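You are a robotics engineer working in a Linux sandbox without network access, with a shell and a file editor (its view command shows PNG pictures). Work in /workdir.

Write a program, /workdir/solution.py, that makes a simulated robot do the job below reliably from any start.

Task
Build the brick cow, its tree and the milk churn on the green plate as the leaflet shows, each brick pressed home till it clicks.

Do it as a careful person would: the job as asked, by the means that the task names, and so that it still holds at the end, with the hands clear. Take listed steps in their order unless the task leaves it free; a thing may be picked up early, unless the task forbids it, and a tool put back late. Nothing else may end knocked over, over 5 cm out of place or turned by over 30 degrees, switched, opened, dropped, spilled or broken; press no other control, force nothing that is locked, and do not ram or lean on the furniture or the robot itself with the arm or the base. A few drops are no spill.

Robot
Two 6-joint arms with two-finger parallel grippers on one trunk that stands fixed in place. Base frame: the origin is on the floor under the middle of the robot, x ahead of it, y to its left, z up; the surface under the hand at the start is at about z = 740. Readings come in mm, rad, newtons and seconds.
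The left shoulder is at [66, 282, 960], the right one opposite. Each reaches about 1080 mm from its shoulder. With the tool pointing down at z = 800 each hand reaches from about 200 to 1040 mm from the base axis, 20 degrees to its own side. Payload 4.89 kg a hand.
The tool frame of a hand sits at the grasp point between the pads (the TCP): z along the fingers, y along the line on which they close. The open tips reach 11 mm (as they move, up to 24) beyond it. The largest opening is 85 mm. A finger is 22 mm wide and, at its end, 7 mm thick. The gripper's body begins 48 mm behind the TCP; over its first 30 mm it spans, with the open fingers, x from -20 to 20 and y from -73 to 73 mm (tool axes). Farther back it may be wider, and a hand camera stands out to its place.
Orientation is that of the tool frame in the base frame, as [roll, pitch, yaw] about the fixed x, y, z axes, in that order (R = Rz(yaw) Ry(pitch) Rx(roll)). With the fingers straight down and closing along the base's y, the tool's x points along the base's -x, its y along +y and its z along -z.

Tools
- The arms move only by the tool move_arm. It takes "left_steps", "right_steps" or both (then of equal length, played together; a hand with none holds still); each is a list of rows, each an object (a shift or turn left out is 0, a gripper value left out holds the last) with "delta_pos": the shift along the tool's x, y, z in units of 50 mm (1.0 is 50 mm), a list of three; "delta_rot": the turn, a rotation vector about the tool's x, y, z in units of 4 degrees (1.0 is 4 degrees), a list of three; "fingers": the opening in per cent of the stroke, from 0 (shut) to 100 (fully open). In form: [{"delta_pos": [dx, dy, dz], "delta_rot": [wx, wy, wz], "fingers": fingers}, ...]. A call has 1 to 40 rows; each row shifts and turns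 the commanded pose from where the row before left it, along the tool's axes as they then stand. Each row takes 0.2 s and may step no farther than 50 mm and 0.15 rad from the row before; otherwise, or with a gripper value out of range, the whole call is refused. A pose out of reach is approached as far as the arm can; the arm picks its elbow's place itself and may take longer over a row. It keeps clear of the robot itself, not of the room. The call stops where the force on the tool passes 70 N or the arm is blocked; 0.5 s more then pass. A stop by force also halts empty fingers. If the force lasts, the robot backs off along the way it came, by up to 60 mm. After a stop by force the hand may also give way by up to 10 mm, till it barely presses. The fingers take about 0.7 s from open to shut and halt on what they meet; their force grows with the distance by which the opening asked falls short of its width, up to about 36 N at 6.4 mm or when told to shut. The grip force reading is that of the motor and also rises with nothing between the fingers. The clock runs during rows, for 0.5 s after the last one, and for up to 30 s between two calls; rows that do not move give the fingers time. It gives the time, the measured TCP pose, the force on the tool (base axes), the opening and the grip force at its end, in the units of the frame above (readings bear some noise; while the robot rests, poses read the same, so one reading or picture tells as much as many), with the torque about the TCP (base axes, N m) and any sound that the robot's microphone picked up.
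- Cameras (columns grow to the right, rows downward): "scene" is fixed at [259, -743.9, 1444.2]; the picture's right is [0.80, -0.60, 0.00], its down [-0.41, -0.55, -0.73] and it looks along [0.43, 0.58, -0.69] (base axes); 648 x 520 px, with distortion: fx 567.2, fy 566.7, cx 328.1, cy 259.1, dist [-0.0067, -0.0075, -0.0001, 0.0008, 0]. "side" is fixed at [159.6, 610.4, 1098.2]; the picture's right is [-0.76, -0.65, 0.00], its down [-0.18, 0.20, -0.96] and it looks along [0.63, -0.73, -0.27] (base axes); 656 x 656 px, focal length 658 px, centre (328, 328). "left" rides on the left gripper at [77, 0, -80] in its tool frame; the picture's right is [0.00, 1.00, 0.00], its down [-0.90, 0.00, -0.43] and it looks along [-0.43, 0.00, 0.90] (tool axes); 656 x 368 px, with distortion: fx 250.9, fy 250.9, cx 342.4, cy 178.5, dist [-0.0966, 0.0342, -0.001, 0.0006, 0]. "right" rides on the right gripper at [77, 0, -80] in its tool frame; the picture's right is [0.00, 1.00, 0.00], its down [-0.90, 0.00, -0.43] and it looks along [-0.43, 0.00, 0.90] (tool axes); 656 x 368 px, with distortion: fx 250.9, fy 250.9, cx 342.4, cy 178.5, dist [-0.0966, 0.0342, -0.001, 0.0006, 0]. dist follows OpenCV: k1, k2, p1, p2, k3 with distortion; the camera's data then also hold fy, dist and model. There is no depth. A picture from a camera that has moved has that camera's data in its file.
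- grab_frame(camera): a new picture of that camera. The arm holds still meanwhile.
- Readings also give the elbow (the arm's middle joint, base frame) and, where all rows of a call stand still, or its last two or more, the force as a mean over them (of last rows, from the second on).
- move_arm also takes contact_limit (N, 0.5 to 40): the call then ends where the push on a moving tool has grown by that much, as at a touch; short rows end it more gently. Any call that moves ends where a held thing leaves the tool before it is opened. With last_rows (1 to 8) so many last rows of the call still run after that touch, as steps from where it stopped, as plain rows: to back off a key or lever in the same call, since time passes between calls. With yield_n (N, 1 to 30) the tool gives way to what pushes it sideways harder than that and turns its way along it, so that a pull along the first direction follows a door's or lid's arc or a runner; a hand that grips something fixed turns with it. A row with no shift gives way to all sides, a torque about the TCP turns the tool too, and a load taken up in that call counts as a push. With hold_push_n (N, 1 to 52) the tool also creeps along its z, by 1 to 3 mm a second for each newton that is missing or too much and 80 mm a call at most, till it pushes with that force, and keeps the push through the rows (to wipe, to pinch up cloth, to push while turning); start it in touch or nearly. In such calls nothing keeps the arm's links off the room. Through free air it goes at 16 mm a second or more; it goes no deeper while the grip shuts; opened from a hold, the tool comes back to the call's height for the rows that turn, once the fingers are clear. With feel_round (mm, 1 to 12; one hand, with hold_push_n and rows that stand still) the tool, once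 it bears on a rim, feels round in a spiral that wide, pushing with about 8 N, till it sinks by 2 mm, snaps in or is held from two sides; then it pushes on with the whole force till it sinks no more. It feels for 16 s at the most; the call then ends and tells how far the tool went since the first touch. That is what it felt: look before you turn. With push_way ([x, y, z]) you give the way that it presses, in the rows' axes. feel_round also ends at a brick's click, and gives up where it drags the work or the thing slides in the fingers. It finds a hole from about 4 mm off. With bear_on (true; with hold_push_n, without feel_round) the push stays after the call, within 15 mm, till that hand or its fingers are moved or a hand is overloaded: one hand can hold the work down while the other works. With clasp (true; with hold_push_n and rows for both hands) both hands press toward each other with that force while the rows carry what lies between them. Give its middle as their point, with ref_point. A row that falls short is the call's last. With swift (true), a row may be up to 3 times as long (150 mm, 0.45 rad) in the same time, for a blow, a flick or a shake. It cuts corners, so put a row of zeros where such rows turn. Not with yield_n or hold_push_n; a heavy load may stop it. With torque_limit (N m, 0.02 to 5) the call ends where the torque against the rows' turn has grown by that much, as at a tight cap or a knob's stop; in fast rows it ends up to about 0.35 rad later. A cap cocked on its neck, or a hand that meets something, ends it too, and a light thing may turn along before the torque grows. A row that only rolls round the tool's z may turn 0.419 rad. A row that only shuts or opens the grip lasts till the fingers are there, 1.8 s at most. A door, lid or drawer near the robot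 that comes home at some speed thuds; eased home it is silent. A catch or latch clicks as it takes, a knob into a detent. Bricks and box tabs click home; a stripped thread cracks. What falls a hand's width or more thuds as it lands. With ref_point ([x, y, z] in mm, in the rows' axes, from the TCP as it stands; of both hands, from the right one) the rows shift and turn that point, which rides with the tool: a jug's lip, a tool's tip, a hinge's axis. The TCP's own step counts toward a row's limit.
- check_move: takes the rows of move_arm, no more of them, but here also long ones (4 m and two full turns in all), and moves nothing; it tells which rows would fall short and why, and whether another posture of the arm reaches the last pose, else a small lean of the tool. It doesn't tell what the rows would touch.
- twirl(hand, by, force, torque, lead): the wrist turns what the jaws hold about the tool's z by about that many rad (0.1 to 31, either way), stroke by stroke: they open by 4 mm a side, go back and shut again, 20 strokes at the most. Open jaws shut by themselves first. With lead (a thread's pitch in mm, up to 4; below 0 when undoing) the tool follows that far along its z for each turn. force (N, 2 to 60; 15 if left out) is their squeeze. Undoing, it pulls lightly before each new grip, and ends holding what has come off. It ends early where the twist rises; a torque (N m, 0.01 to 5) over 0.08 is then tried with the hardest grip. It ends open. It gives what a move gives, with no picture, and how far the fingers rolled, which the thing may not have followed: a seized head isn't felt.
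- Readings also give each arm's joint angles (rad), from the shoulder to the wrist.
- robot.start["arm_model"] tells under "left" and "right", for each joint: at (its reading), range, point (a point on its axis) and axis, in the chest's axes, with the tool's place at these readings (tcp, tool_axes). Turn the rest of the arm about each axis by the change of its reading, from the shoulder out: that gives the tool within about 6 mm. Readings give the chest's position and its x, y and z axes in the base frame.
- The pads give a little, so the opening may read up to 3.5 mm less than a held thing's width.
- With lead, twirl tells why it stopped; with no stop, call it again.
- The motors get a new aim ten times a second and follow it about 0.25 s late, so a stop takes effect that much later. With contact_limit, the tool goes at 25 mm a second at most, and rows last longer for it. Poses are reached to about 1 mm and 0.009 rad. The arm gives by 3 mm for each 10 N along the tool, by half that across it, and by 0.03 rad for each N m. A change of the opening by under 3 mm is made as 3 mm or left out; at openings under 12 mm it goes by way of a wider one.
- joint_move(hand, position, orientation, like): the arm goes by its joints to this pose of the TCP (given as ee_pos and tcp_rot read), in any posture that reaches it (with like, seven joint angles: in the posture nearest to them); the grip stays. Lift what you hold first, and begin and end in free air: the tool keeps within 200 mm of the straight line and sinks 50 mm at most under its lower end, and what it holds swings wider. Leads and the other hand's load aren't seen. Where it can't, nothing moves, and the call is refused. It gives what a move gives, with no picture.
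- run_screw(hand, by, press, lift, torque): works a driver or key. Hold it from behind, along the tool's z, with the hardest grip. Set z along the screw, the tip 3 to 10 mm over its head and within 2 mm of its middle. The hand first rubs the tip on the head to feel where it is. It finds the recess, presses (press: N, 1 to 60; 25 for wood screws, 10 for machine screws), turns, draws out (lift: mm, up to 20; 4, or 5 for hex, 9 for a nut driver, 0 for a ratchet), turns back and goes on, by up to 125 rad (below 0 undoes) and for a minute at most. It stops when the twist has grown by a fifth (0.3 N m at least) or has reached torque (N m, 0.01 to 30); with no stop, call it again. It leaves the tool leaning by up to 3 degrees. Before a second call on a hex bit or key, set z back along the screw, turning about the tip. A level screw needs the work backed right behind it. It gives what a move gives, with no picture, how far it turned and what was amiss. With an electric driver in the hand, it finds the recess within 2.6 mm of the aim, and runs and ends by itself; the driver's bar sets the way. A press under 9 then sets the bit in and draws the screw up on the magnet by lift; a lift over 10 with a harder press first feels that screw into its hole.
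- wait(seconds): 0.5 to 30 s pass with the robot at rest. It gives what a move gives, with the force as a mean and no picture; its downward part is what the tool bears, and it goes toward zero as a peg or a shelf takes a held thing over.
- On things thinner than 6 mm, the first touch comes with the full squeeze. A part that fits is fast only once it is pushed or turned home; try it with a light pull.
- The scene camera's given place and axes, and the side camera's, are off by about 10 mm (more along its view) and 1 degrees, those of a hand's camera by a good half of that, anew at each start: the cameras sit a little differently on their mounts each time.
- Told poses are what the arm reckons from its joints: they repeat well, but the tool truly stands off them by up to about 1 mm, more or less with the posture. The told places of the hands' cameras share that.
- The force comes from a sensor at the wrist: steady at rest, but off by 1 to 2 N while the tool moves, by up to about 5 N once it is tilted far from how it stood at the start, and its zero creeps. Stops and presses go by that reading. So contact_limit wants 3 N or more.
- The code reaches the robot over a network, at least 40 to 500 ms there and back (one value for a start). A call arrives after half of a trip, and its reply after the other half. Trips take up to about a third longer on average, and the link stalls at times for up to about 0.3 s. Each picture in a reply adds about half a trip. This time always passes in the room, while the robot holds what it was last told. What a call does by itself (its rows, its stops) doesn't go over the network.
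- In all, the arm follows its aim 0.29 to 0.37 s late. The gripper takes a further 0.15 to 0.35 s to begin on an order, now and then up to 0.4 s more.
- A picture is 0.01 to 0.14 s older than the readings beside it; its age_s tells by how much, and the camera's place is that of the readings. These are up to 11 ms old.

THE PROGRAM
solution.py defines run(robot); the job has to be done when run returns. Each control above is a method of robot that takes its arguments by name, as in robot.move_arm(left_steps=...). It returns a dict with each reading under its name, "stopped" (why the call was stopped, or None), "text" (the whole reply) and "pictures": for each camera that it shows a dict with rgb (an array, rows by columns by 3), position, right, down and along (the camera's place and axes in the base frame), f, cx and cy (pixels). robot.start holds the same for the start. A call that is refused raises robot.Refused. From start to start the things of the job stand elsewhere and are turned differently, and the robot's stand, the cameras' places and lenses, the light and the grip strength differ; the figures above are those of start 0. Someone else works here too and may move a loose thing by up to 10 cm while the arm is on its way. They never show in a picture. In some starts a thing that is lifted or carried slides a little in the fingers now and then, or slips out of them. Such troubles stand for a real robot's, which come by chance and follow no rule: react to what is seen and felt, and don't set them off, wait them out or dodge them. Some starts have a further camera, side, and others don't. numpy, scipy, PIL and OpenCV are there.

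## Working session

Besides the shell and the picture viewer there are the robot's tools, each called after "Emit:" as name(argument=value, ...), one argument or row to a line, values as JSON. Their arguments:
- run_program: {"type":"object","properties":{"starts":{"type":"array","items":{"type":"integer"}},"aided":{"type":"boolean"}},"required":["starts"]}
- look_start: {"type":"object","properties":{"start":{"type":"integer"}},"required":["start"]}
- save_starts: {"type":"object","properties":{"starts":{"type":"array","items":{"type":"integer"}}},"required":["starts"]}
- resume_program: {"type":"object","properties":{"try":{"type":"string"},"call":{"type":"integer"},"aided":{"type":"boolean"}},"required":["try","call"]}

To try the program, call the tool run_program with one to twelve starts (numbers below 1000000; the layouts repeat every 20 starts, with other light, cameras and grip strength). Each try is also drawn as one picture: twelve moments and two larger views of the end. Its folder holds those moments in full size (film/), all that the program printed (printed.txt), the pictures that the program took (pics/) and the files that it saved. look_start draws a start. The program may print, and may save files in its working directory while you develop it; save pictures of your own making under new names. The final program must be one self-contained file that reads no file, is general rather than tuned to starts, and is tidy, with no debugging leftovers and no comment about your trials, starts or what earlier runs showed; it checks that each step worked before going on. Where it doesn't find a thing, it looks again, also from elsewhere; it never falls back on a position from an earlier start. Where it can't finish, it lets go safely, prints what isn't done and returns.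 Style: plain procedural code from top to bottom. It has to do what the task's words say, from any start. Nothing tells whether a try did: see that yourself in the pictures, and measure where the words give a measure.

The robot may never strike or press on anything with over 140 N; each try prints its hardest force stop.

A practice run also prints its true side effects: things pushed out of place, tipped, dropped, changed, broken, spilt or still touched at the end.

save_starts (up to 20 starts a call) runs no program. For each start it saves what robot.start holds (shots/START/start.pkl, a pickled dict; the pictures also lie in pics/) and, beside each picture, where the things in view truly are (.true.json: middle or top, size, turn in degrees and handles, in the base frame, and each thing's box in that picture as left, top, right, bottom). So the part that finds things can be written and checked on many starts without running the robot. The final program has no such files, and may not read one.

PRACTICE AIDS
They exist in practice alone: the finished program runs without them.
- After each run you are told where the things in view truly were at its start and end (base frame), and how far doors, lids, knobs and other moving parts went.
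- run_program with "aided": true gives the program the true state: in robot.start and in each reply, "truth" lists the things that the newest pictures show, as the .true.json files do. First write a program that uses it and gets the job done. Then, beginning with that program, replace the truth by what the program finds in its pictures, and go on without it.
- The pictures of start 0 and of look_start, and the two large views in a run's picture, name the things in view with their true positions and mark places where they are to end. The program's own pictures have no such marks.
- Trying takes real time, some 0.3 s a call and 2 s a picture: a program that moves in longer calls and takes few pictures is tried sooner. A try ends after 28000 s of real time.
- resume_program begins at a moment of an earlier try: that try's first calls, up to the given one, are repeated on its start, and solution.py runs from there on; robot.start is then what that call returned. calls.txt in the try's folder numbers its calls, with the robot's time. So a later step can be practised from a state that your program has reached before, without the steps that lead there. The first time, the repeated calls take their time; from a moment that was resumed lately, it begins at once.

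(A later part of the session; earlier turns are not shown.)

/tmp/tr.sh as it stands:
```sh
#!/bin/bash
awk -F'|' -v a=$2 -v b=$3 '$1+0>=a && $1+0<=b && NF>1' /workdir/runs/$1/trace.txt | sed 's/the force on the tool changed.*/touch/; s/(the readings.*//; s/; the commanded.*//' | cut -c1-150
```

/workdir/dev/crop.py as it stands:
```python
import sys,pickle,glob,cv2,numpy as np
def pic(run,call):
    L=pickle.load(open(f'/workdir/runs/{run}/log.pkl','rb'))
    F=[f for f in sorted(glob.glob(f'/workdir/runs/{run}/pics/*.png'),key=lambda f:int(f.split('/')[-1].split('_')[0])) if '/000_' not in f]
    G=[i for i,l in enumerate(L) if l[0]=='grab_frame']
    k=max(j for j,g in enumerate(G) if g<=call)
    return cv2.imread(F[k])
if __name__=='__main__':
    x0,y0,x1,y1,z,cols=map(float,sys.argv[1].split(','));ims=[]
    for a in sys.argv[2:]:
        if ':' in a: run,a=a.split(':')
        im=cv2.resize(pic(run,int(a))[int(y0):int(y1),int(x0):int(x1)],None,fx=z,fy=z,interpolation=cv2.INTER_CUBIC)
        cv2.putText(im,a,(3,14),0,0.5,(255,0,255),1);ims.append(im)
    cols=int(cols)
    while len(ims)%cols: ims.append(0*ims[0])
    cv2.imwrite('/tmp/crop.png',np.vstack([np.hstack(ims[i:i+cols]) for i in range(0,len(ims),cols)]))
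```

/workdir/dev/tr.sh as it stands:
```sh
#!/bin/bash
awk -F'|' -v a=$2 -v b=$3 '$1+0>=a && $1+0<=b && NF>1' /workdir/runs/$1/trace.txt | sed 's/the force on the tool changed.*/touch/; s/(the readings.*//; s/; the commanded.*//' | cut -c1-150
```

Emit:
run_program(
  starts=[220,221,224,227,229,235],
  aided=true,
)

```text
start 220: the program ran to its end; ended at 1496 s after 997 calls; force stops 0; side effects: none; picture: runs/035_start220/film.png
truly, at the start (base frame, mm): green base plate middle [662.0, -116.0, 745.0], turned 34.0 degrees; black two-by-two brick middle [726.0, 323.0, 752.0], turned -10.0 degrees; black two-by-two brick middle [663.0, -407.0, 752.0], turned -46.0 degrees; white two-by-two brick middle [694.0, -486.0, 752.0], turned 137.0 degrees; white two-by-two brick middle [917.0, 185.0, 752.0], turned 135.0 degrees; white two-by-six brick middle [937.0, 48.0, 752.0], turned 92.0 degrees; brown two-by-two brick middle [727.0, 46.0, 752.0], turned 88.0 degrees; white two-by-two brick middle [590.0, 152.0, 752.0], turned -167.0 degrees; brown two-by-three brick middle [675.0, 220.0, 752.0], turned 168.0 degrees; white two-by-four building plate middle [803.0, 44.0, 745.0], turned -130.0 degrees; red two-by-three brick middle [637.0, 55.0, 752.0], turned 40.0 degrees; white two-by-four brick middle [661.0, -343.0, 752.0], turned -171.0 degrees; brown two-by-four brick middle [829.0, 183.0, 752.0], turned 179.0 degrees; pink two-by-two sloped brick middle [626.0, -562.0, 752.0], turned 172.0 degrees; yellow round brick middle [570.0, -513.0, 752.0], turned 98.0 degrees; yellow round brick middle [720.0, -266.0, 752.0], turned 82.0 degrees
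truly, at the end (base frame, mm): green base plate middle [661.0, -112.0, 745.0], turned 31.0 degrees; black two-by-two brick middle [658.0, -76.0, 758.0], turned -59.0 degrees; black two-by-two brick middle [713.0, -43.0, 758.0], turned 31.0 degrees; white two-by-two brick middle [658.0, -76.0, 777.0], turned -149.0 degrees; white two-by-two brick middle [686.0, -60.0, 816.0], turned -149.0 degrees; white two-by-six brick middle [686.0, -60.0, 797.0], turned -149.0 degrees; brown two-by-two brick middle [713.0, -43.0, 816.0], turned 121.0 degrees; white two-by-two brick middle [713.0, -43.0, 777.0], turned 121.0 degrees; brown two-by-three brick middle [652.0, -80.0, 816.0], turned -149.0 degrees; white two-by-four building plate middle [700.0, -51.0, 829.0], turned -149.0 degrees; red two-by-three brick middle [652.0, -80.0, 835.0], turned 31.0 degrees; white two-by-four brick middle [645.0, -84.0, 854.0], turned -149.0 degrees; brown two-by-four brick middle [658.0, -76.0, 873.0], turned 121.0 degrees; pink two-by-two sloped brick middle [631.0, -93.0, 873.0], turned -149.0 degrees; yellow round brick middle [639.0, -60.0, 893.0], turned 151.0 degrees; yellow round brick middle [664.0, -101.0, 893.0], turned 96.0 degrees
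AULT wrong white 2x2 h 1.14 click 0 at [48.00 -48.00]
197|304 !search [595.32 -100.51]
209|316 !voted white 2x2 [599.79 -100.54 743.56] 3.92
221|337 !standing white 2x2 white 2x2 [596.00 -100.00]
221|337 !righting right width 31.80 approach [0.00 0.00 -1.00] release [0.00 0.00 -1.00] up [0.00 0.00 1.00] at [580.00 10.00 739.56]
228|350 !stuck white 2x2
230|354 !pried [0.53 -0.85] [-1.30 1.40 4.80] [-0.47 -0.38 1.19 0.44 -0.17 -0.17]
234|357 !stuck white 2x2
237|362 !pried [0.85 0.53] [0.30 0.10 5.40] [-0.30 -0.67 1.71 0.05 -0.14 -0.04]
241|364 !stuck white 2x2
244|369 !pried [-0.53 0.85] [-0.90 0.10 5.40] [-0.27 0.06 1.37 0.10 0.15 0.03]
248|372 !stuck white 2x2
251|377 !pried [-0.85 -0.53] [1.20 1.50 4.00] [0.28 -0.31 0.92 0.09 -0.20 0.24]
255|380 !stuck white 2x2
272|400 !plate found [662.00 -115.00 739.56 -0.00 -0.00 -148.12]
284|412 !voted white 2x2 [596.00 -101.00 751.56] 3.90
296|433 !standing white 2x2 white 2x2 [595.00 -100.00]
296|433 !righting right width 31.80 approach [0.00 0.00 -1.00] release [0.00 0.00 -1.00] up [0.00 0.00 1.00] at [580.00 10.00 739.56]
303|447 !stuck white 2x2
305|450 !pried [0.53 -0.85] [-0.60 1.00 4.80] [-0.01 -0.29 1.14 0.41 -0.15 0.04]
327|478 !plate found [662.00 -115.00 739.56 -0.00 -0.00 -148.01]
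380|567 !put back white 2x6
453|679 !FAULT own white 2x2 h 1.30 click 0 at [-48.00 -32.00]
464|692 !stuck white 2x2
467|697 !dropped white 2x2
469|699 !landed [0.34 -0.63 3.02 -0.04 -0.02 0.04]
469|699 !no click white 2x2
504|750 !FAULT wrong brown 2x3 h 2.15 click 0 at [56.00 -32.00]
506|753 !search [597.64 -114.98]
518|765 !voted brown 2x3 [604.18 -110.46 755.56] 4.63
530|786 !standing brown 2x3 brown 2x3 [597.00 -115.00]
530|786 !righting right width 31.80 approach [0.00 0.00 -1.00] release [0.00 0.00 -1.00] up [0.00 0.00 1.00] at [600.00 30.00 739.56]
538|804 !stuck brown 2x3
540|807 !pried [0.50 -0.87] [0.30 0.60 4.90] [-0.44 -0.11 1.61 0.18 -0.30 -0.02]
562|836 !plate found [661.00 -113.00 739.56 -0.00 -0.00 -149.43]
749|1122 !FAULT own yellow round h 1.57 click 0 at [-8.00 -8.00]
751|1125 !search [665.53 -101.81]
763|1137 !voted yellow round [664.79 -99.00 891.56] 0.75
814|1193 !voted yellow round [664.79 -99.00 891.56] 2.65
826|1219 !standing yellow round yellow round [665.00 -100.00]
835|1233 !stuck yellow round
838|1238 !dropped yellow round
840|1240 !landed [-0.71 2.45 3.56 0.05 -0.01 0.00]
840|1240 !no click yellow round
903|1342 !no click grey round
The cow, the tree and the churn are built.
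calls 998 real s 748

start 221: the program ran to its end; ended at 2545 s after 1892 calls; force stops 1, the hardest at 70 N; side effects: none; picture: runs/035_start221/film.png
truly, at the start (base frame, mm): green base plate middle [757.0, -238.0, 745.0], turned -7.0 degrees; black two-by-two brick middle [842.0, 182.0, 752.0], turned 177.0 degrees; black two-by-two brick middle [734.0, -591.0, 752.0], turned -116.0 degrees; white two-by-two brick middle [608.0, -173.0, 752.0], turned 91.0 degrees; white two-by-two brick middle [547.0, 126.0, 752.0], turned -177.0 degrees; white two-by-six brick middle [687.0, 190.0, 752.0], turned -93.0 degrees; brown two-by-two brick middle [566.0, 208.0, 752.0], turned 122.0 degrees; white two-by-two brick middle [819.0, 80.0, 752.0], turned -118.0 degrees; brown two-by-three brick middle [541.0, -53.0, 752.0], turned -41.0 degrees; white two-by-four building plate middle [523.0, -156.0, 745.0], turned -87.0 degrees; red two-by-three brick middle [694.0, 41.0, 752.0], turned -20.0 degrees; white two-by-four brick middle [538.0, -470.0, 752.0], turned -89.0 degrees; brown two-by-four brick middle [616.0, 381.0, 752.0], turned -73.0 degrees; pink two-by-two sloped brick middle [516.0, -379.0, 752.0], turned -148.0 degrees; yellow round brick middle [717.0, -347.0, 752.0], turned 152.0 degrees; yellow round brick middle [683.0, -365.0, 752.0], turned 88.0 degrees
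truly, at the end (base frame, mm): green base plate middle [623.0, -162.0, 745.0], turned 16.0 degrees; black two-by-two brick middle [629.0, -127.0, 758.0], turned -164.0 degrees; black two-by-two brick middle [691.0, -109.0, 758.0], turned -74.0 degrees; white two-by-two brick middle [691.0, -109.0, 777.0], turned 106.0 degrees; white two-by-two brick middle [629.0, -127.0, 777.0], turned -164.0 degrees; white two-by-six brick middle [660.0, -118.0, 797.0], turned -164.0 degrees; brown two-by-two brick middle [691.0, -109.0, 816.0], turned 106.0 degrees; white two-by-two brick middle [660.0, -118.0, 816.0], turned -164.0 degrees; brown two-by-three brick middle [622.0, -129.0, 816.0], turned 16.0 degrees; white two-by-four building plate middle [561.0, -180.0, 754.0], turned -164.0 degrees; red two-by-three brick middle [622.0, -129.0, 835.0], turned 16.0 degrees; white two-by-four brick middle [538.0, -470.0, 752.0], turned -89.0 degrees; brown two-by-four brick middle [616.0, 381.0, 752.0], turned -73.0 degrees; pink two-by-two sloped brick middle [516.0, -379.0, 752.0], turned -148.0 degrees; yellow round brick middle [717.0, -347.0, 752.0], turned 152.0 degrees; yellow round brick middle [683.0, -365.0, 752.0], turned 88.0 degrees
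3 !standing white 2x4 plate white 2x4 plate [555.00 -168.00]
1626|2183 !righting right width 31.80 approach [0.00 0.00 -1.00] release [0.00 0.00 -1.00] up [0.00 0.00 1.00] at [560.00 10.00 739.50]
1634|2206 !stuck white 2x4 plate
1636|2211 !pried [-0.21 0.98] [-1.10 -1.70 8.40] [-1.19 -0.02 0.70 -0.11 -0.09 0.14]
1640|2213 !stuck white 2x4 plate
1643|2218 !pried [0.98 0.21] [-0.40 0.40 -0.20] [-0.77 0.13 3.68 -0.13 -0.46 -0.00]
1647|2222 !stuck white 2x4 plate
1650|2226 !pried [0.21 -0.98] [1.00 0.50 6.70] [-1.10 -0.22 0.35 0.22 -0.35 -0.30]
1654|2229 !stuck white 2x4 plate
1657|2233 !pried [-0.98 -0.21] [0.80 0.50 4.60] [0.26 -0.47 1.85 0.22 0.57 0.22]
1661|2236 !stuck white 2x4 plate
1678|2254 !plate found [618.00 -154.00 739.50 -0.00 -0.00 -167.92]
1690|2266 !voted white 2x4 plate [576.00 -164.00 743.50] 4.01
1702|2288 !standing white 2x4 plate white 2x4 plate [556.00 -168.00]
1702|2288 !righting right width 31.80 approach [0.00 0.00 -1.00] release [0.00 0.00 -1.00] up [0.00 0.00 1.00] at [560.00 10.00 739.50]
1710|2311 !stuck white 2x4 plate
1712|2314 !pried [-0.21 0.98] [1.00 -0.70 5.70] [-0.63 -0.03 1.01 -0.39 0.02 0.14]
1716|2317 !stuck white 2x4 plate
1719|2321 !pried [0.98 0.21] [-0.50 -0.10 -1.00] [-0.41 0.03 3.57 0.18 -0.34 0.00]
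1723|2324 !stuck white 2x4 plate
1726|2328 !pried [0.21 -0.98] [-1.00 0.10 3.10] [-0.95 -0.60 0.48 0.06 -0.24 -0.25]
1730|2331 !stuck white 2x4 plate
1733|2336 !pried [-0.98 -0.21] [-0.40 0.40 2.40] [-0.08 -0.07 2.21 0.09 0.46 0.11]
1737|2338 !stuck white 2x4 plate
1754|2357 !plate found [619.00 -155.00 739.50 -0.00 -0.00 -168.29]
1766|2368 !voted white 2x4 plate [577.00 -165.00 743.50] 4.00
1778|2390 !standing white 2x4 plate white 2x4 plate [556.00 -168.00]
1778|2390 !righting right width 31.80 approach [0.00 0.00 -1.00] release [0.00 0.00 -1.00] up [0.00 0.00 1.00] at [560.00 10.00 739.50]
1786|2413 !stuck white 2x4 plate
1788|2416 !pried [0.21 -0.98] [-0.90 1.60 3.50] [-0.37 -0.27 2.08 0.28 0.00 -0.03]
1792|2419 !stuck white 2x4 plate
1795|2424 !pried [0.98 0.21] [0.20 0.30 -1.40] [-1.09 -0.10 3.44 0.20 -0.40 0.17]
1815|2444 !plate found [622.00 -162.00 739.50 -0.00 -0.00 -164.23]
1827|2456 !no plan white 2x4 plate
1878|2510 !voted white 2x4 plate [580.00 -176.00 747.50] 5.91
1891|2540 !standing white 2x4 plate white 2x4 plate [561.00 -180.00]
Not done: white 2x4 plate, white 2x4, brown 2x4, pink slope, yellow round, yellow round, brown round, grey round, brown round, lime 4x4 plate, lime 2x2
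calls 1893 real s 1380

start 224: the program ran to its end; ended at 1496 s after 1108 calls; force stops 0; side effects: none; picture: runs/035_start224/film.png
truly, at the start (base frame, mm): green base plate middle [558.0, -151.0, 745.0], turned -89.0 degrees; black two-by-two brick middle [698.0, -210.0, 752.0], turned 148.0 degrees; black two-by-two brick middle [451.0, -384.0, 752.0], turned -39.0 degrees; white two-by-two brick middle [427.0, -81.0, 752.0], turned 155.0 degrees; white two-by-two brick middle [675.0, -148.0, 752.0], turned -173.0 degrees; white two-by-six brick middle [495.0, 224.0, 752.0], turned 81.0 degrees; brown two-by-two brick middle [684.0, -11.0, 752.0], turned -132.0 degrees; white two-by-two brick middle [630.0, 69.0, 752.0], turned -178.0 degrees; brown two-by-three brick middle [693.0, 216.0, 752.0], turned -9.0 degrees; white two-by-four building plate middle [435.0, 388.0, 745.0], turned -142.0 degrees; red two-by-three brick middle [485.0, 47.0, 752.0], turned 178.0 degrees; white two-by-four brick middle [631.0, -324.0, 752.0], turned -10.0 degrees; brown two-by-four brick middle [518.0, 350.0, 752.0], turned 118.0 degrees; pink two-by-two sloped brick middle [599.0, -465.0, 752.0], turned 134.0 degrees; yellow round brick middle [531.0, -295.0, 752.0], turned 142.0 degrees; yellow round brick middle [589.0, -592.0, 752.0], turned 85.0 degrees
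truly, at the end (base frame, mm): green base plate middle [559.0, -154.0, 745.0], turned -92.0 degrees; black two-by-two brick middle [591.0, -170.0, 758.0], turned 178.0 degrees; black two-by-two brick middle [589.0, -234.0, 758.0], turned -2.0 degrees; white two-by-two brick middle [590.0, -202.0, 816.0], turned 178.0 degrees; white two-by-two brick middle [589.0, -234.0, 777.0], turned 178.0 degrees; white two-by-six brick middle [590.0, -202.0, 797.0], turned 88.0 degrees; brown two-by-two brick middle [589.0, -234.0, 816.0], turned 179.0 degrees; white two-by-two brick middle [591.0, -170.0, 777.0], turned 178.0 degrees; brown two-by-three brick middle [591.0, -162.0, 816.0], turned 88.0 degrees; white two-by-four building plate middle [590.0, -218.0, 829.0], turned 88.0 degrees; red two-by-three brick middle [592.0, -162.0, 835.0], turned -92.0 degrees; white two-by-four brick middle [592.0, -154.0, 854.0], turned 88.0 degrees; brown two-by-four brick middle [592.0, -170.0, 873.0], turned 178.0 degrees; pink two-by-two sloped brick middle [593.0, -138.0, 874.0], turned 88.0 degrees; yellow round brick middle [568.0, -162.0, 893.0], turned 157.0 degrees; yellow round brick middle [616.0, -163.0, 893.0], turned 157.0 degrees
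 [-0.00 -1.00] [-0.70 -0.30 1.20] [0.08 -0.61 2.84 0.23 -0.06 0.35]
493|644 !stuck brown 2x3
496|648 !pried [1.00 -0.00] [-0.40 0.40 3.40] [0.19 -0.23 2.72 0.03 0.19 -0.06]
500|651 !stuck brown 2x3
503|655 !pried [0.00 1.00] [0.40 0.10 1.90] [-0.15 -0.29 2.62 0.01 -0.11 0.13]
507|657 !stuck brown 2x3
524|677 !plate found [559.00 -151.00 739.10 0.00 0.00 90.01]
536|688 !voted brown 2x3 [581.00 -77.00 743.10] 3.96
548|707 !standing brown 2x3 brown 2x3 [575.00 -78.00]
548|707 !righting right width 31.80 approach [0.00 0.00 -1.00] release [0.00 0.00 -1.00] up [0.00 0.00 1.00] at [660.00 30.00 739.10]
555|721 !stuck brown 2x3
557|724 !pried [-1.00 0.00] [1.60 0.40 5.70] [-0.36 -0.49 0.80 -0.15 0.20 -0.02]
579|750 !plate found [559.00 -150.00 739.10 0.00 0.00 90.01]
605|782 !FAULT own brown 2x3 h 2.26 click 0 at [-8.00 -32.00]
747|991 !FAULT wrong pink slope h 0.40 click 1 at [80.00 48.00]
749|994 !search [511.49 -69.78]
762|1007 !voted pink slope [513.33 -71.93 743.10] 3.91
774|1027 !standing pink slope pink slope [512.00 -71.00]
774|1027 !righting right width 31.80 approach [0.00 0.00 -1.00] release [0.00 0.00 -1.00] up [0.00 0.00 1.00] at [500.00 30.00 739.10]
782|1043 !stuck pink slope
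784|1046 !pried [1.00 -0.01] [0.00 1.40 5.40] [-0.31 -0.22 0.60 0.40 -0.33 0.08]
788|1048 !stuck pink slope
791|1052 !pried [-0.01 -1.00] [-0.70 2.00 8.00] [0.01 -0.51 0.77 0.10 0.37 0.15]
795|1055 !stuck pink slope
798|1059 !pried [-1.00 0.01] [0.20 -1.30 9.00] [-0.65 -0.29 0.70 -0.16 -0.33 -0.05]
802|1062 !stuck pink slope
805|1066 !pried [0.01 1.00] [2.00 -1.80 7.70] [-0.33 -0.44 0.56 0.29 0.03 0.04]
809|1069 !stuck pink slope
827|1089 !plate found [560.00 -152.00 739.10 0.00 0.00 89.23]
839|1100 !voted pink slope [516.00 -70.00 743.10] 3.89
851|1121 !standing pink slope pink slope [512.00 -71.00]
851|1121 !righting right width 31.80 approach [0.00 0.00 -1.00] release [0.00 0.00 -1.00] up [0.00 0.00 1.00] at [500.00 30.00 739.10]
859|1136 !stuck pink slope
861|1139 !pried [1.00 -0.02] [-0.30 0.10 6.80] [-0.49 -0.02 0.95 0.39 -0.11 -0.03]
865|1141 !stuck pink slope
868|1146 !pried [-0.02 -1.00] [-2.90 -0.10 12.70] [-0.20 -0.44 -1.44 0.13 0.11 0.08]
890|1172 !plate found [559.00 -153.00 739.10 0.00 0.00 89.05]
1004|1338 !FAULT own grey round h 0.93 click 0 at [80.00 -48.00]
1016|1355 !stuck grey round
1019|1360 !dropped grey round
1022|1363 !landed [0.03 0.21 2.57 0.10 0.05 -0.21]
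1022|1363 !no click grey round
The cow, the tree and the churn are built.
calls 1109 real s 825

start 227: the program ran to its end; ended at 1629 s after 1036 calls; force stops 0; side effects: none; picture: runs/035_start227/film.png
truly, at the start (base frame, mm): green base plate middle [665.0, -219.0, 745.0], turned -3.0 degrees; black two-by-two brick middle [463.0, 161.0, 752.0], turned 127.0 degrees; black two-by-two brick middle [488.0, -367.0, 752.0], turned 114.0 degrees; white two-by-two brick middle [507.0, -89.0, 752.0], turned 5.0 degrees; white two-by-two brick middle [661.0, 305.0, 752.0], turned 28.0 degrees; white two-by-six brick middle [530.0, 105.0, 752.0], turned 72.0 degrees; brown two-by-two brick middle [695.0, 7.0, 752.0], turned -15.0 degrees; white two-by-two brick middle [632.0, -4.0, 752.0], turned 49.0 degrees; brown two-by-three brick middle [498.0, 231.0, 752.0], turned 114.0 degrees; white two-by-four building plate middle [737.0, 208.0, 745.0], turned 19.0 degrees; red two-by-three brick middle [567.0, -44.0, 752.0], turned 99.0 degrees; white two-by-four brick middle [594.0, -391.0, 752.0], turned -102.0 degrees; brown two-by-four brick middle [577.0, 331.0, 752.0], turned 110.0 degrees; pink two-by-two sloped brick middle [572.0, -495.0, 752.0], turned 127.0 degrees; yellow round brick middle [478.0, -476.0, 752.0], turned 147.0 degrees; yellow round brick middle [485.0, -563.0, 752.0], turned -120.0 degrees
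truly, at the end (base frame, mm): green base plate middle [668.0, -225.0, 745.0], turned -1.0 degrees; black two-by-two brick middle [748.0, -194.0, 758.0], turned 89.0 degrees; black two-by-two brick middle [684.0, -193.0, 758.0], turned 89.0 degrees; white two-by-two brick middle [748.0, -194.0, 777.0], turned -1.0 degrees; white two-by-two brick middle [716.0, -194.0, 816.0], turned 0.0 degrees; white two-by-six brick middle [716.0, -194.0, 797.0], turned -1.0 degrees; brown two-by-two brick middle [748.0, -194.0, 816.0], turned -1.0 degrees; white two-by-two brick middle [684.0, -193.0, 777.0], turned -1.0 degrees; brown two-by-three brick middle [676.0, -193.0, 816.0], turned 179.0 degrees; white two-by-four building plate middle [732.0, -194.0, 829.0], turned -1.0 degrees; red two-by-three brick middle [676.0, -193.0, 835.0], turned 179.0 degrees; white two-by-four brick middle [668.0, -193.0, 854.0], turned 179.0 degrees; brown two-by-four brick middle [684.0, -194.0, 873.0], turned 89.0 degrees; pink two-by-two sloped brick middle [652.0, -193.0, 873.0], turned 179.0 degrees; yellow round brick middle [676.0, -170.0, 893.0], turned -154.0 degrees; yellow round brick middle [676.0, -218.0, 892.0], turned -77.0 degrees
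 2x6
329|513 !dropped white 2x6
331|514 !landed [0.82 0.34 3.36 0.28 -0.06 -0.05]
331|514 !no click white 2x6
462|737 !FAULT wrong white 2x4 plate h 2.82 click 0 at [64.00 -32.00]
464|740 !search [602.56 -187.72]
477|755 !voted white 2x4 plate [620.00 -190.00 744.02] 3.94
489|777 !lying white 2x4 plate [580.00 -186.00 744.02] 5.52 misfit 3.52 centre [602.96 -188.28 755.18] up [0.05 0.05 1.00] x [1.00 -0.02 -0.05]
489|777 !righting right width 31.80 approach [-0.00 -0.05 -1.00] release [0.00 -0.00 -1.00] up [0.05 -0.00 1.00] at [599.73 -50.00 741.61]
496|791 !stuck white 2x4 plate
498|795 !pried [-0.02 -1.00] [0.40 1.30 1.20] [-0.29 0.03 2.64 0.05 -0.11 -0.02]
520|826 !plate found [666.00 -222.00 740.02 0.00 0.00 178.77]
616|979 !FAULT wrong pink slope h 0.49 click 1 at [80.00 48.00]
618|982 !search [584.78 -269.00]
631|996 !voted pink slope [591.70 -272.74 756.02] 3.55
643|1019 !standing pink slope pink slope [585.00 -269.00]
643|1019 !righting left width 31.80 approach [-0.00 0.00 -1.00] release [-0.00 0.00 -1.00] up [0.00 0.00 1.00] at [580.00 -70.00 740.02]
651|1038 !stuck pink slope
653|1042 !pried [0.03 1.00] [0.60 -1.10 4.30] [0.46 0.19 0.55 0.32 0.20 0.05]
657|1045 !stuck pink slope
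660|1050 !pried [1.00 -0.03] [0.10 1.70 6.60] [0.25 0.43 0.65 -0.19 0.60 -0.01]
664|1053 !stuck pink slope
667|1058 !pried [-1.00 0.03] [1.00 -0.70 4.70] [0.53 0.06 0.18 -0.26 0.37 -0.01]
671|1061 !stuck pink slope
689|1089 !plate found [667.00 -224.00 740.02 0.00 0.00 178.93]
701|1102 !voted pink slope [589.00 -270.00 744.02] 3.91
713|1125 !standing pink slope pink slope [586.00 -270.00]
713|1125 !righting right width 31.80 approach [0.00 -0.00 -1.00] release [0.00 -0.00 -1.00] up [0.00 0.00 1.00] at [580.00 -370.00 740.02]
721|1140 !stuck pink slope
723|1144 !pried [1.00 -0.03] [-0.10 -0.10 2.50] [-0.75 -0.47 2.14 0.14 -0.01 -0.27]
727|1147 !stuck pink slope
730|1152 !pried [-0.03 -1.00] [-0.80 1.40 2.30] [-0.16 0.19 1.91 0.13 -0.11 -0.13]
752|1181 !plate found [667.00 -224.00 740.02 0.00 0.00 179.06]
884|1402 !FAULT own brown round h 2.12 click 0 at [64.00 32.00]
886|1405 !search [603.74 -255.18]
899|1418 !voted brown round [1020.00 130.00 744.02] 0.31
950|1478 !voted brown round [606.30 -258.40 788.02] 1.38
963|1507 !standing brown round brown round [604.00 -255.00]
973|1524 !stuck brown round
976|1529 !dropped brown round
979|1532 !landed [0.03 -0.34 3.41 0.16 0.03 0.51]
979|1532 !no click brown round
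The cow, the tree and the churn are built.
calls 1037 real s 823

start 229: the program ran to its end; ended at 1326 s after 886 calls; force stops 0; side effects: none; picture: runs/035_start229/film.png
truly, at the start (base frame, mm): green base plate middle [600.0, -33.0, 745.0], turned -165.0 degrees; black two-by-two brick middle [658.0, 100.0, 752.0], turned -71.0 degrees; black two-by-two brick middle [758.0, -1.0, 752.0], turned -51.0 degrees; white two-by-two brick middle [562.0, -165.0, 752.0], turned -118.0 degrees; white two-by-two brick middle [820.0, 433.0, 752.0], turned -102.0 degrees; white two-by-six brick middle [835.0, -72.0, 752.0], turned 178.0 degrees; brown two-by-two brick middle [628.0, 166.0, 752.0], turned -76.0 degrees; white two-by-two brick middle [550.0, 485.0, 752.0], turned 165.0 degrees; brown two-by-three brick middle [576.0, 101.0, 752.0], turned -169.0 degrees; white two-by-four building plate middle [881.0, 139.0, 745.0], turned -29.0 degrees; red two-by-three brick middle [754.0, 134.0, 752.0], turned 47.0 degrees; white two-by-four brick middle [582.0, -264.0, 752.0], turned 101.0 degrees; brown two-by-four brick middle [733.0, 401.0, 752.0], turned 17.0 degrees; pink two-by-two sloped brick middle [691.0, -287.0, 752.0], turned -69.0 degrees; yellow round brick middle [522.0, -221.0, 752.0], turned 38.0 degrees; yellow round brick middle [532.0, -277.0, 752.0], turned -78.0 degrees
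truly, at the end (base frame, mm): green base plate middle [600.0, -33.0, 745.0], turned -168.0 degrees; black two-by-two brick middle [671.0, 16.0, 758.0], turned -78.0 degrees; black two-by-two brick middle [609.0, 2.0, 758.0], turned -78.0 degrees; white two-by-two brick middle [671.0, 16.0, 777.0], turned -78.0 degrees; white two-by-two brick middle [609.0, 2.0, 777.0], turned -77.0 degrees; white two-by-six brick middle [640.0, 9.0, 797.0], turned -168.0 degrees; brown two-by-two brick middle [671.0, 16.0, 816.0], turned -77.0 degrees; white two-by-two brick middle [640.0, 9.0, 816.0], turned -167.0 degrees; brown two-by-three brick middle [601.0, 0.0, 816.0], turned -168.0 degrees; white two-by-four building plate middle [656.0, 12.0, 829.0], turned 13.0 degrees; red two-by-three brick middle [601.0, 0.0, 835.0], turned 12.0 degrees; white two-by-four brick middle [593.0, -2.0, 854.0], turned -167.0 degrees; brown two-by-four brick middle [609.0, 2.0, 873.0], turned -77.0 degrees; pink two-by-two sloped brick middle [578.0, -5.0, 873.0], turned -167.0 degrees; yellow round brick middle [596.0, 23.0, 893.0], turned 81.0 degrees; yellow round brick middle [607.0, -24.0, 893.0], turned -53.0 degrees
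lick black 2x2
187|282 !FAULT wrong white 2x2 h 0.93 click 0 at [32.00 16.00]
189|286 !search [573.24 -56.31]
201|298 !voted white 2x2 [578.14 -54.66 743.86] 3.92
213|319 !standing white 2x2 white 2x2 [573.00 -56.00]
213|319 !righting right width 31.80 approach [0.00 0.00 -1.00] release [0.00 0.00 -1.00] up [0.00 0.00 1.00] at [640.00 -190.00 739.86]
221|336 !stuck white 2x2
223|340 !pried [-0.22 0.97] [-1.00 -1.20 4.00] [-0.26 1.22 0.68 -0.19 -0.36 0.09]
227|343 !stuck white 2x2
230|348 !pried [0.97 0.22] [1.80 0.60 6.00] [-0.52 0.21 0.79 0.29 -0.31 -0.08]
234|350 !stuck white 2x2
237|355 !pried [0.22 -0.97] [-1.00 0.60 6.90] [-0.23 0.02 0.77 0.49 0.10 -0.06]
241|358 !stuck white 2x2
244|363 !pried [-0.97 -0.22] [-0.30 -0.60 4.20] [-0.14 -0.16 0.82 0.01 -0.26 -0.09]
248|366 !stuck white 2x2
265|386 !plate found [601.00 -34.00 739.86 -0.00 -0.00 -166.88]
277|399 !voted white 2x2 [576.00 -58.00 743.86] 3.92
289|420 !standing white 2x2 white 2x2 [574.00 -57.00]
289|420 !righting right width 31.80 approach [0.00 0.00 -1.00] release [0.00 0.00 -1.00] up [0.00 0.00 1.00] at [640.00 -190.00 739.86]
296|433 !stuck white 2x2
298|437 !pried [-0.22 0.98] [1.40 -1.00 3.40] [-0.90 0.80 1.14 -0.54 -0.11 0.03]
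302|440 !stuck white 2x2
305|445 !pried [0.98 0.22] [0.70 -0.30 4.80] [-0.69 -0.40 2.18 0.20 -0.06 0.01]
309|448 !stuck white 2x2
312|453 !pried [0.22 -0.98] [-2.00 -1.10 5.00] [-0.24 -0.30 1.24 0.36 -0.00 0.01]
316|456 !stuck white 2x2
319|461 !pried [-0.98 -0.22] [-1.20 0.10 3.80] [0.54 -0.09 1.91 -0.05 0.06 -0.10]
323|464 !stuck white 2x2
340|483 !plate found [602.00 -34.00 739.86 -0.00 -0.00 -167.60]
352|497 !voted white 2x2 [576.00 -56.00 743.86] 3.92
364|518 !standing white 2x2 white 2x2 [573.00 -57.00]
364|518 !righting right width 31.80 approach [0.00 0.00 -1.00] release [0.00 0.00 -1.00] up [0.00 0.00 1.00] at [640.00 -190.00 739.86]
371|531 !stuck white 2x2
373|534 !pried [-0.22 0.98] [-0.70 -1.80 3.70] [-0.81 0.92 1.35 -0.49 -0.23 -0.03]
395|563 !plate found [601.00 -34.00 739.86 -0.00 -0.00 -167.70]
481|691 !dropped white 2x2
481|691 !search [551.80 301.40]
580|832 !FAULT own white 2x4 plate h 3.26 click 0 at [-64.00 -32.00]
591|845 !stuck white 2x4 plate
594|850 !dropped white 2x4 plate
596|851 !landed [0.04 0.01 3.32 0.03 0.12 0.45]
596|851 !no click white 2x4 plate
643|927 !put back brown 2x4
830|1246 !search [730.00 -183.00]
859|1287 !FAULT own lime 2x2 h 2.52 click 0 at [64.00 32.00]
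The cow, the tree and the churn are built.
calls 887 real s 689

start 235: the program ran to its end; ended at 2142 s after 1539 calls; force stops 6, the hardest at 89 N; side effects: none; picture: runs/035_start235/film.png
truly, at the start (base frame, mm): green base plate middle [690.0, -174.0, 745.0], turned -84.0 degrees; black two-by-two brick middle [805.0, -125.0, 752.0], turned -70.0 degrees; black two-by-two brick middle [592.0, -384.0, 752.0], turned -35.0 degrees; white two-by-two brick middle [753.0, -387.0, 752.0], turned -24.0 degrees; white two-by-two brick middle [853.0, 20.0, 752.0], turned 24.0 degrees; white two-by-six brick middle [732.0, 32.0, 752.0], turned 79.0 degrees; brown two-by-two brick middle [814.0, 141.0, 752.0], turned 142.0 degrees; white two-by-two brick middle [866.0, 338.0, 752.0], turned 70.0 degrees; brown two-by-three brick middle [625.0, -33.0, 752.0], turned 161.0 degrees; white two-by-four building plate middle [624.0, 171.0, 745.0], turned -170.0 degrees; red two-by-three brick middle [577.0, -96.0, 752.0], turned 4.0 degrees; white two-by-four brick middle [570.0, -188.0, 752.0], turned -91.0 degrees; brown two-by-four brick middle [633.0, 282.0, 752.0], turned -131.0 degrees; pink two-by-two sloped brick middle [844.0, -277.0, 752.0], turned 89.0 degrees; yellow round brick middle [782.0, -338.0, 752.0], turned -19.0 degrees; yellow round brick middle [562.0, -478.0, 752.0], turned -66.0 degrees
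truly, at the end (base frame, mm): green base plate middle [694.0, -71.0, 745.0], turned -71.0 degrees; black two-by-two brick middle [659.0, -67.0, 758.0], turned -161.0 degrees; black two-by-two brick middle [638.0, -6.0, 758.0], turned 19.0 degrees; white two-by-two brick middle [638.0, -6.0, 777.0], turned 19.0 degrees; white two-by-two brick middle [648.0, -37.0, 816.0], turned -71.0 degrees; white two-by-six brick middle [648.0, -37.0, 797.0], turned 109.0 degrees; brown two-by-two brick middle [638.0, -6.0, 816.0], turned -161.0 degrees; white two-by-two brick middle [659.0, -67.0, 777.0], turned 109.0 degrees; brown two-by-three brick middle [662.0, -74.0, 816.0], turned 109.0 degrees; white two-by-four building plate middle [643.0, -22.0, 829.0], turned -71.0 degrees; red two-by-three brick middle [662.0, -74.0, 835.0], turned -71.0 degrees; white two-by-four brick middle [665.0, -82.0, 854.0], turned -71.0 degrees; brown two-by-four brick middle [659.0, -67.0, 873.0], turned -161.0 degrees; pink two-by-two sloped brick middle [670.0, -97.0, 873.0], turned -71.0 degrees; yellow round brick middle [685.0, -66.0, 892.0], turned 1.0 degrees; yellow round brick middle [641.0, -82.0, 894.0], turned -37.0 degrees
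63 !missed right [-4.49 2.89 -18.20 0.00 -0.02 -0.01] [640.00 -30.00 813.50] [2.80 10.70 34.40]
682|965 !missed right [-4.33 2.73 -17.80 0.01 -0.02 -0.00] [640.00 -30.00 813.50] [3.70 19.80 67.70]
684|967 !missed right [-7.78 -2.51 -17.30 0.02 -0.03 -0.00] [579.39 -9.95 813.93] [10.50 -2.40 36.00]
686|970 !missed right [1.00 1.76 -16.56 0.01 0.01 0.01] [638.55 -9.76 814.55] [-12.30 0.80 38.60]
688|974 !missed right [-0.54 -1.62 18.19 -0.01 -0.01 -0.00] [636.20 -8.30 863.00] [-1.40 0.10 -0.70]
701|986 !plate found [693.00 -73.00 739.32 0.00 0.00 -70.43]
713|998 !voted brown 2x2 [635.00 -7.00 803.32] 3.37
725|1018 !lying brown 2x2 [635.00 -7.00 803.32] 8.98 misfit 4.33 centre [636.14 -8.55 813.82] up [-0.02 -0.03 1.00] x [0.94 0.35 0.03]
727|1026 !search [636.40 -8.17]
739|1041 !voted brown 2x2 [639.00 -7.00 803.32] 3.57
751|1061 !standing brown 2x2 brown 2x2 [636.00 -8.00]
760|1073 !stuck brown 2x2
763|1078 !dropped brown 2x2
765|1079 !landed [-0.62 0.69 2.87 -0.00 -0.00 -0.19]
765|1079 !no click brown 2x2
864|1224 !FAULT wrong white 2x4 plate h 2.95 click 0 at [64.00 32.00]
866|1227 !search [743.69 -122.58]
879|1240 !voted white 2x4 plate [748.00 -126.00 743.32] 4.95
891|1260 !standing white 2x4 plate white 2x4 plate [744.00 -123.00]
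891|1260 !righting right width 31.80 approach [-0.00 0.00 -1.00] release [-0.00 0.00 -1.00] up [0.00 0.00 1.00] at [740.00 -270.00 739.32]
899|1279 !stuck white 2x4 plate
901|1283 !pried [-0.95 -0.32] [-1.20 0.50 7.90] [-0.04 -0.34 0.32 0.13 0.17 -0.03]
923|1312 !plate found [694.00 -72.00 739.32 0.00 0.00 -70.83]
960|1363 !no click white 2x4 plate
1064|1519 !FAULT own yellow round h 2.18 click 0 at [-8.00 -56.00]
1066|1522 !search [638.69 -83.33]
1078|1535 !voted yellow round [639.61 -82.10 891.32] 0.87
1129|1588 !voted yellow round [639.61 -82.10 883.32] 1.52
1141|1614 !standing yellow round yellow round [638.00 -83.00]
1186|1671 !firm up {'click': 20, 'pop': 7} 1
1205|1693 !firm up {'click': 20, 'pop': 7} 1
1205|1693 !no click yellow round
1238|1733 !firm up {'click': 20, 'pop': 7} 1
1257|1755 !firm up {'click': 20, 'pop': 7} 1
1257|1755 !no click yellow round
1291|1795 !firm up {'click': 20, 'pop': 7} 1
1311|1818 !firm up {'click': 20, 'pop': 7} 1
1311|1818 !no click yellow round
1482|2070 !firm up {'click': 26, 'pop': 7} 1
1501|2095 !firm up {'click': 26, 'pop': 7} 1
1520|2118 !firm up {'click': 26, 'pop': 7} 1
1538|2139 !firm up {'click': 26, 'pop': 7} 1
Not done: a joint that has not clicked home
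calls 1540 real s 1094
```

```bash
cd /workdir; for r in runs/035_*; do echo "$(basename $r): $(grep -E 'plate stays|FAULT|!pried|plate found' $r/trace.txt | sed -E 's/^([0-9]+)\|[0-9]+ plate stays ([0-9]+) /\1:/; s/^[0-9]+\|[0-9]+ !FAULT (\w+) (.*) h ([0-9.]+) click ([01]).*/ [\1 \2 \3 \4]/; s/.*!pried.*/p/; s/.*plate found \[([0-9]+)\.00 (-?[0-9]+).*/(\1,\2)/' | tr '\n' ' ' | cut -c1-900)"; done
```

```text
035_start220:  [own black 2x2 2.56 0] 136:0.10  [wrong white 2x2 1.14 0] 228:-0.03 p 234:-0.04 p 241:0.06 p 248:-0.02 p 255:-0.08 (662,-115) 303:-0.14 p 309:0.89 (662,-115)  [own white 2x2 1.30 0] 464:0.35  [wrong brown 2x3 2.15 0] 538:-0.12 p 544:0.71 (661,-113)  [own yellow round 1.57 0] 835:-0.17 
035_start221:  [wrong black 2x2 0.24 1] 136:0.08 p 142:0.08 p 149:0.05 p 156:0.10 p 163:0.07 (756,-237) 211:0.08 p 217:0.11 p 224:0.07 p 231:0.08 p 238:0.12 (756,-237) 286:0.07 p 292:0.02 p 299:0.00 p 306:0.01 p 313:0.06 (756,-237) 361:0.08 p 367:0.09 p 374:-0.01 p 381:0.10 p 388:0.11 (755,-237) 436:0.07 p 442:0.11 p 449:-0.03 p 456:0.10 p 463:0.13 (756,-236) 511:0.06 p 517:0.07 p 524:-0.16 p 531:0.08 p 538:0.09 (755,-236) 586:0.07 p 592:-0.01 p 599:-0.18 p 606:-0.02 p 613:0.10 (755,-235) 661:0.04 p 667:-0.02 p 674:-0.22 p 681:0.03 p 688:0.09 (755,-235) 736:0.03 p 742:0.92 (754,-235)  [own black 2x2 2.19 0] 865:0.93  [own brown 2x2 2.10 0] 980:0.35  [wrong white 2x4 plate 3.70 0] (757,-217) 1173:0.30 p 1179:0.03 p 1186:0.51 (757,-218) 1235:0.63 (614,-148) 1338:-0.06 p 1344:0.05 p 1351:0.03 p 1358:0.94 (617,-157) 1406:-0.04 p 1412:-0.00 p 1419:0.05 p 1426:0.01 p 1433:0.04 (618,-159) 1482:-0.04 p 1488:0
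035_start224:  [wrong black 2x2 2.45 0] 130:-0.01 p 136:0.92 (558,-151)  [own white 2x2 1.31 0] 257:0.07  [wrong brown 2x3 2.50 0] 405:0.29 p 411:0.31 p 418:0.16 p 425:0.11 p 432:0.46 (559,-151) 480:0.23 p 486:0.33 p 493:0.13 p 500:0.15 p 507:0.47 (559,-151) 555:0.31 p 561:0.94 (559,-150)  [own brown 2x3 2.26 0] 616:0.95  [wrong pink slope 0.40 1] 782:0.15 p 788:0.20 p 795:0.00 p 802:0.03 p 809:0.22 (560,-152) 859:0.06 p 865:0.34 p 872:0.96 (559,-153)  [own grey round 0.93 0] 1016:0.57 
035_start227:  [wrong black 2x2 2.60 0] 162:-0.01 p 168:0.75 (664,-221)  [own white 2x2 0.45 1]  [own white 2x6 2.86 0] 326:0.20  [wrong white 2x4 plate 2.82 0] 496:-0.11 p 502:0.90 (666,-222)  [wrong pink slope 0.49 1] 651:0.24 p 657:0.40 p 664:0.28 p 671:0.52 (667,-224) 721:-0.23 p 727:-0.04 p 734:0.90 (667,-224)  [own brown round 2.12 0] 973:-0.21 
035_start229:  [own black 2x2 2.59 0] 130:0.11  [wrong white 2x2 0.93 0] 221:0.11 p 227:0.01 p 234:0.05 p 241:0.03 p 248:0.00 (601,-34) 296:0.07 p 302:-0.10 p 309:0.08 p 316:-0.05 p 323:0.00 (602,-34) 371:0.02 p 377:0.71 (601,-34)  [own white 2x4 plate 3.26 0] 591:0.21  [own lime 2x2 2.52 0] 871:0.82 
035_start235:  [wrong black 2x2 2.20 0] 128:0.95 (691,-174)  [own white 2x2 2.41 0] 250:0.10  [own brown 2x2 0.96 0] 375:0.82 (705,11) 430:-0.01 p 436:0.15 p 443:0.92 (708,9) 492:0.19 p 498:0.27 p 505:0.21 p 512:0.09 p 519:0.05 (706,9) 567:0.77 (765,107) (765,79) 679:0.83 (693,-73) 760:0.09  [wrong white 2x4 plate 2.95 0] 899:-0.06 p 905:0.91 (694,-72)  [own yellow round 2.18 0] 1150:0.85 
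```

```bash
cd /workdir; dev/tr.sh 035_start235 1141 1170 | grep -v 'rim ' | cut -c1-125; dev/tr.sh 035_start235 1205 1222 | cut -c1-100 | head -12; python3 dev/crop.py 230,60,450,300,1.4,4 035_start235:373 035_start235:375 035_start235:1150 035_start235:1153
```

```text
1141|1614 !standing yellow round yellow round [638.00 -83.00]
1141|1614 PLAN 13 yellow round left direct 0.31 at [638.00 -83.00] grasp [0.00 0.00 -90.01] tilt 0.00
1143|1620 sight yellow round scan 0.79 fit 0.72 moved [0.15 -0.17 0.06 -0.00]
1147|1626 gripped 15.60 23.80 off [-0.04 -0.31 0.03 -0.05 0.15 -0.34] seen [-1.17 -0.33 0.00] 0.91 free [-0.15 -0.91 -1.05]
1150|1627 plate stays 7965 0.85
1153|1630 held dx 2.00 [0.06 -0.00] 0.73 free [-0.42 1.29 0.26]
1153|1630 plate [-0.37 0.21 -1.35 -0.04 -0.00 -0.10] fit 0.92
1153|1630 seat [-0.02 -0.07 -0.00]
1156|1634 hover [1.24 -0.58 7.34 0.17 -0.06 -0.13] 1.37 0.00
1158|1637 hover [0.40 0.14 7.24 0.28 -0.06 -0.07] 0.42 0.00
1160|1639 hover [-0.15 -0.39 6.74 -0.12 -0.06 0.04] 0.42 0.00
1162|1641 hover [0.03 -0.26 6.64 -0.12 -0.06 0.04] 0.26 0.00
1163|1643  press 6.00 h 6.22 F 8.70 side [-0.86 -0.90] xy [0.32 -0.03]
1164|1644 reply pop None
1164|1644  press 8.00 h 5.72 F 12.10 side [-1.82 -0.59] xy [0.33 0.29]
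1170|1652 plate [-0.05 -0.05 -0.02 0.32 -0.11 -0.03] fit 0.87
1205|1693 !firm up {'click': 20, 'pop': 7} 1
1205|1693 !no click yellow round
1208|1696 plate [0.01 -0.32 0.07 -0.05 0.08 0.05] fit 0.90
1208|1696 rim 0
1212|1702  press 6.00 h 2.18 F 2.40 side [-0.14 -0.07] xy [0.42 0.07]
1213|1704  press 8.00 h 1.28 F 4.50 side [-0.04 0.21] xy [0.49 0.26]
1214|1705  press 10.00 h 1.18 F 7.80 side [-0.22 -0.58] xy [0.68 0.19]
1215|1706  press 12.00 h 0.98 F 12.00 side [-1.01 -1.27] xy [0.84 0.03]
1216|1707  press 14.00 h 0.88 F 15.00 side [-0.81 -2.51] xy [0.52 0.04]
1222|1713 plate [-0.03 0.48 -0.15 0.07 -0.03 0.04] fit 0.90
1222|1713 rim 0
```

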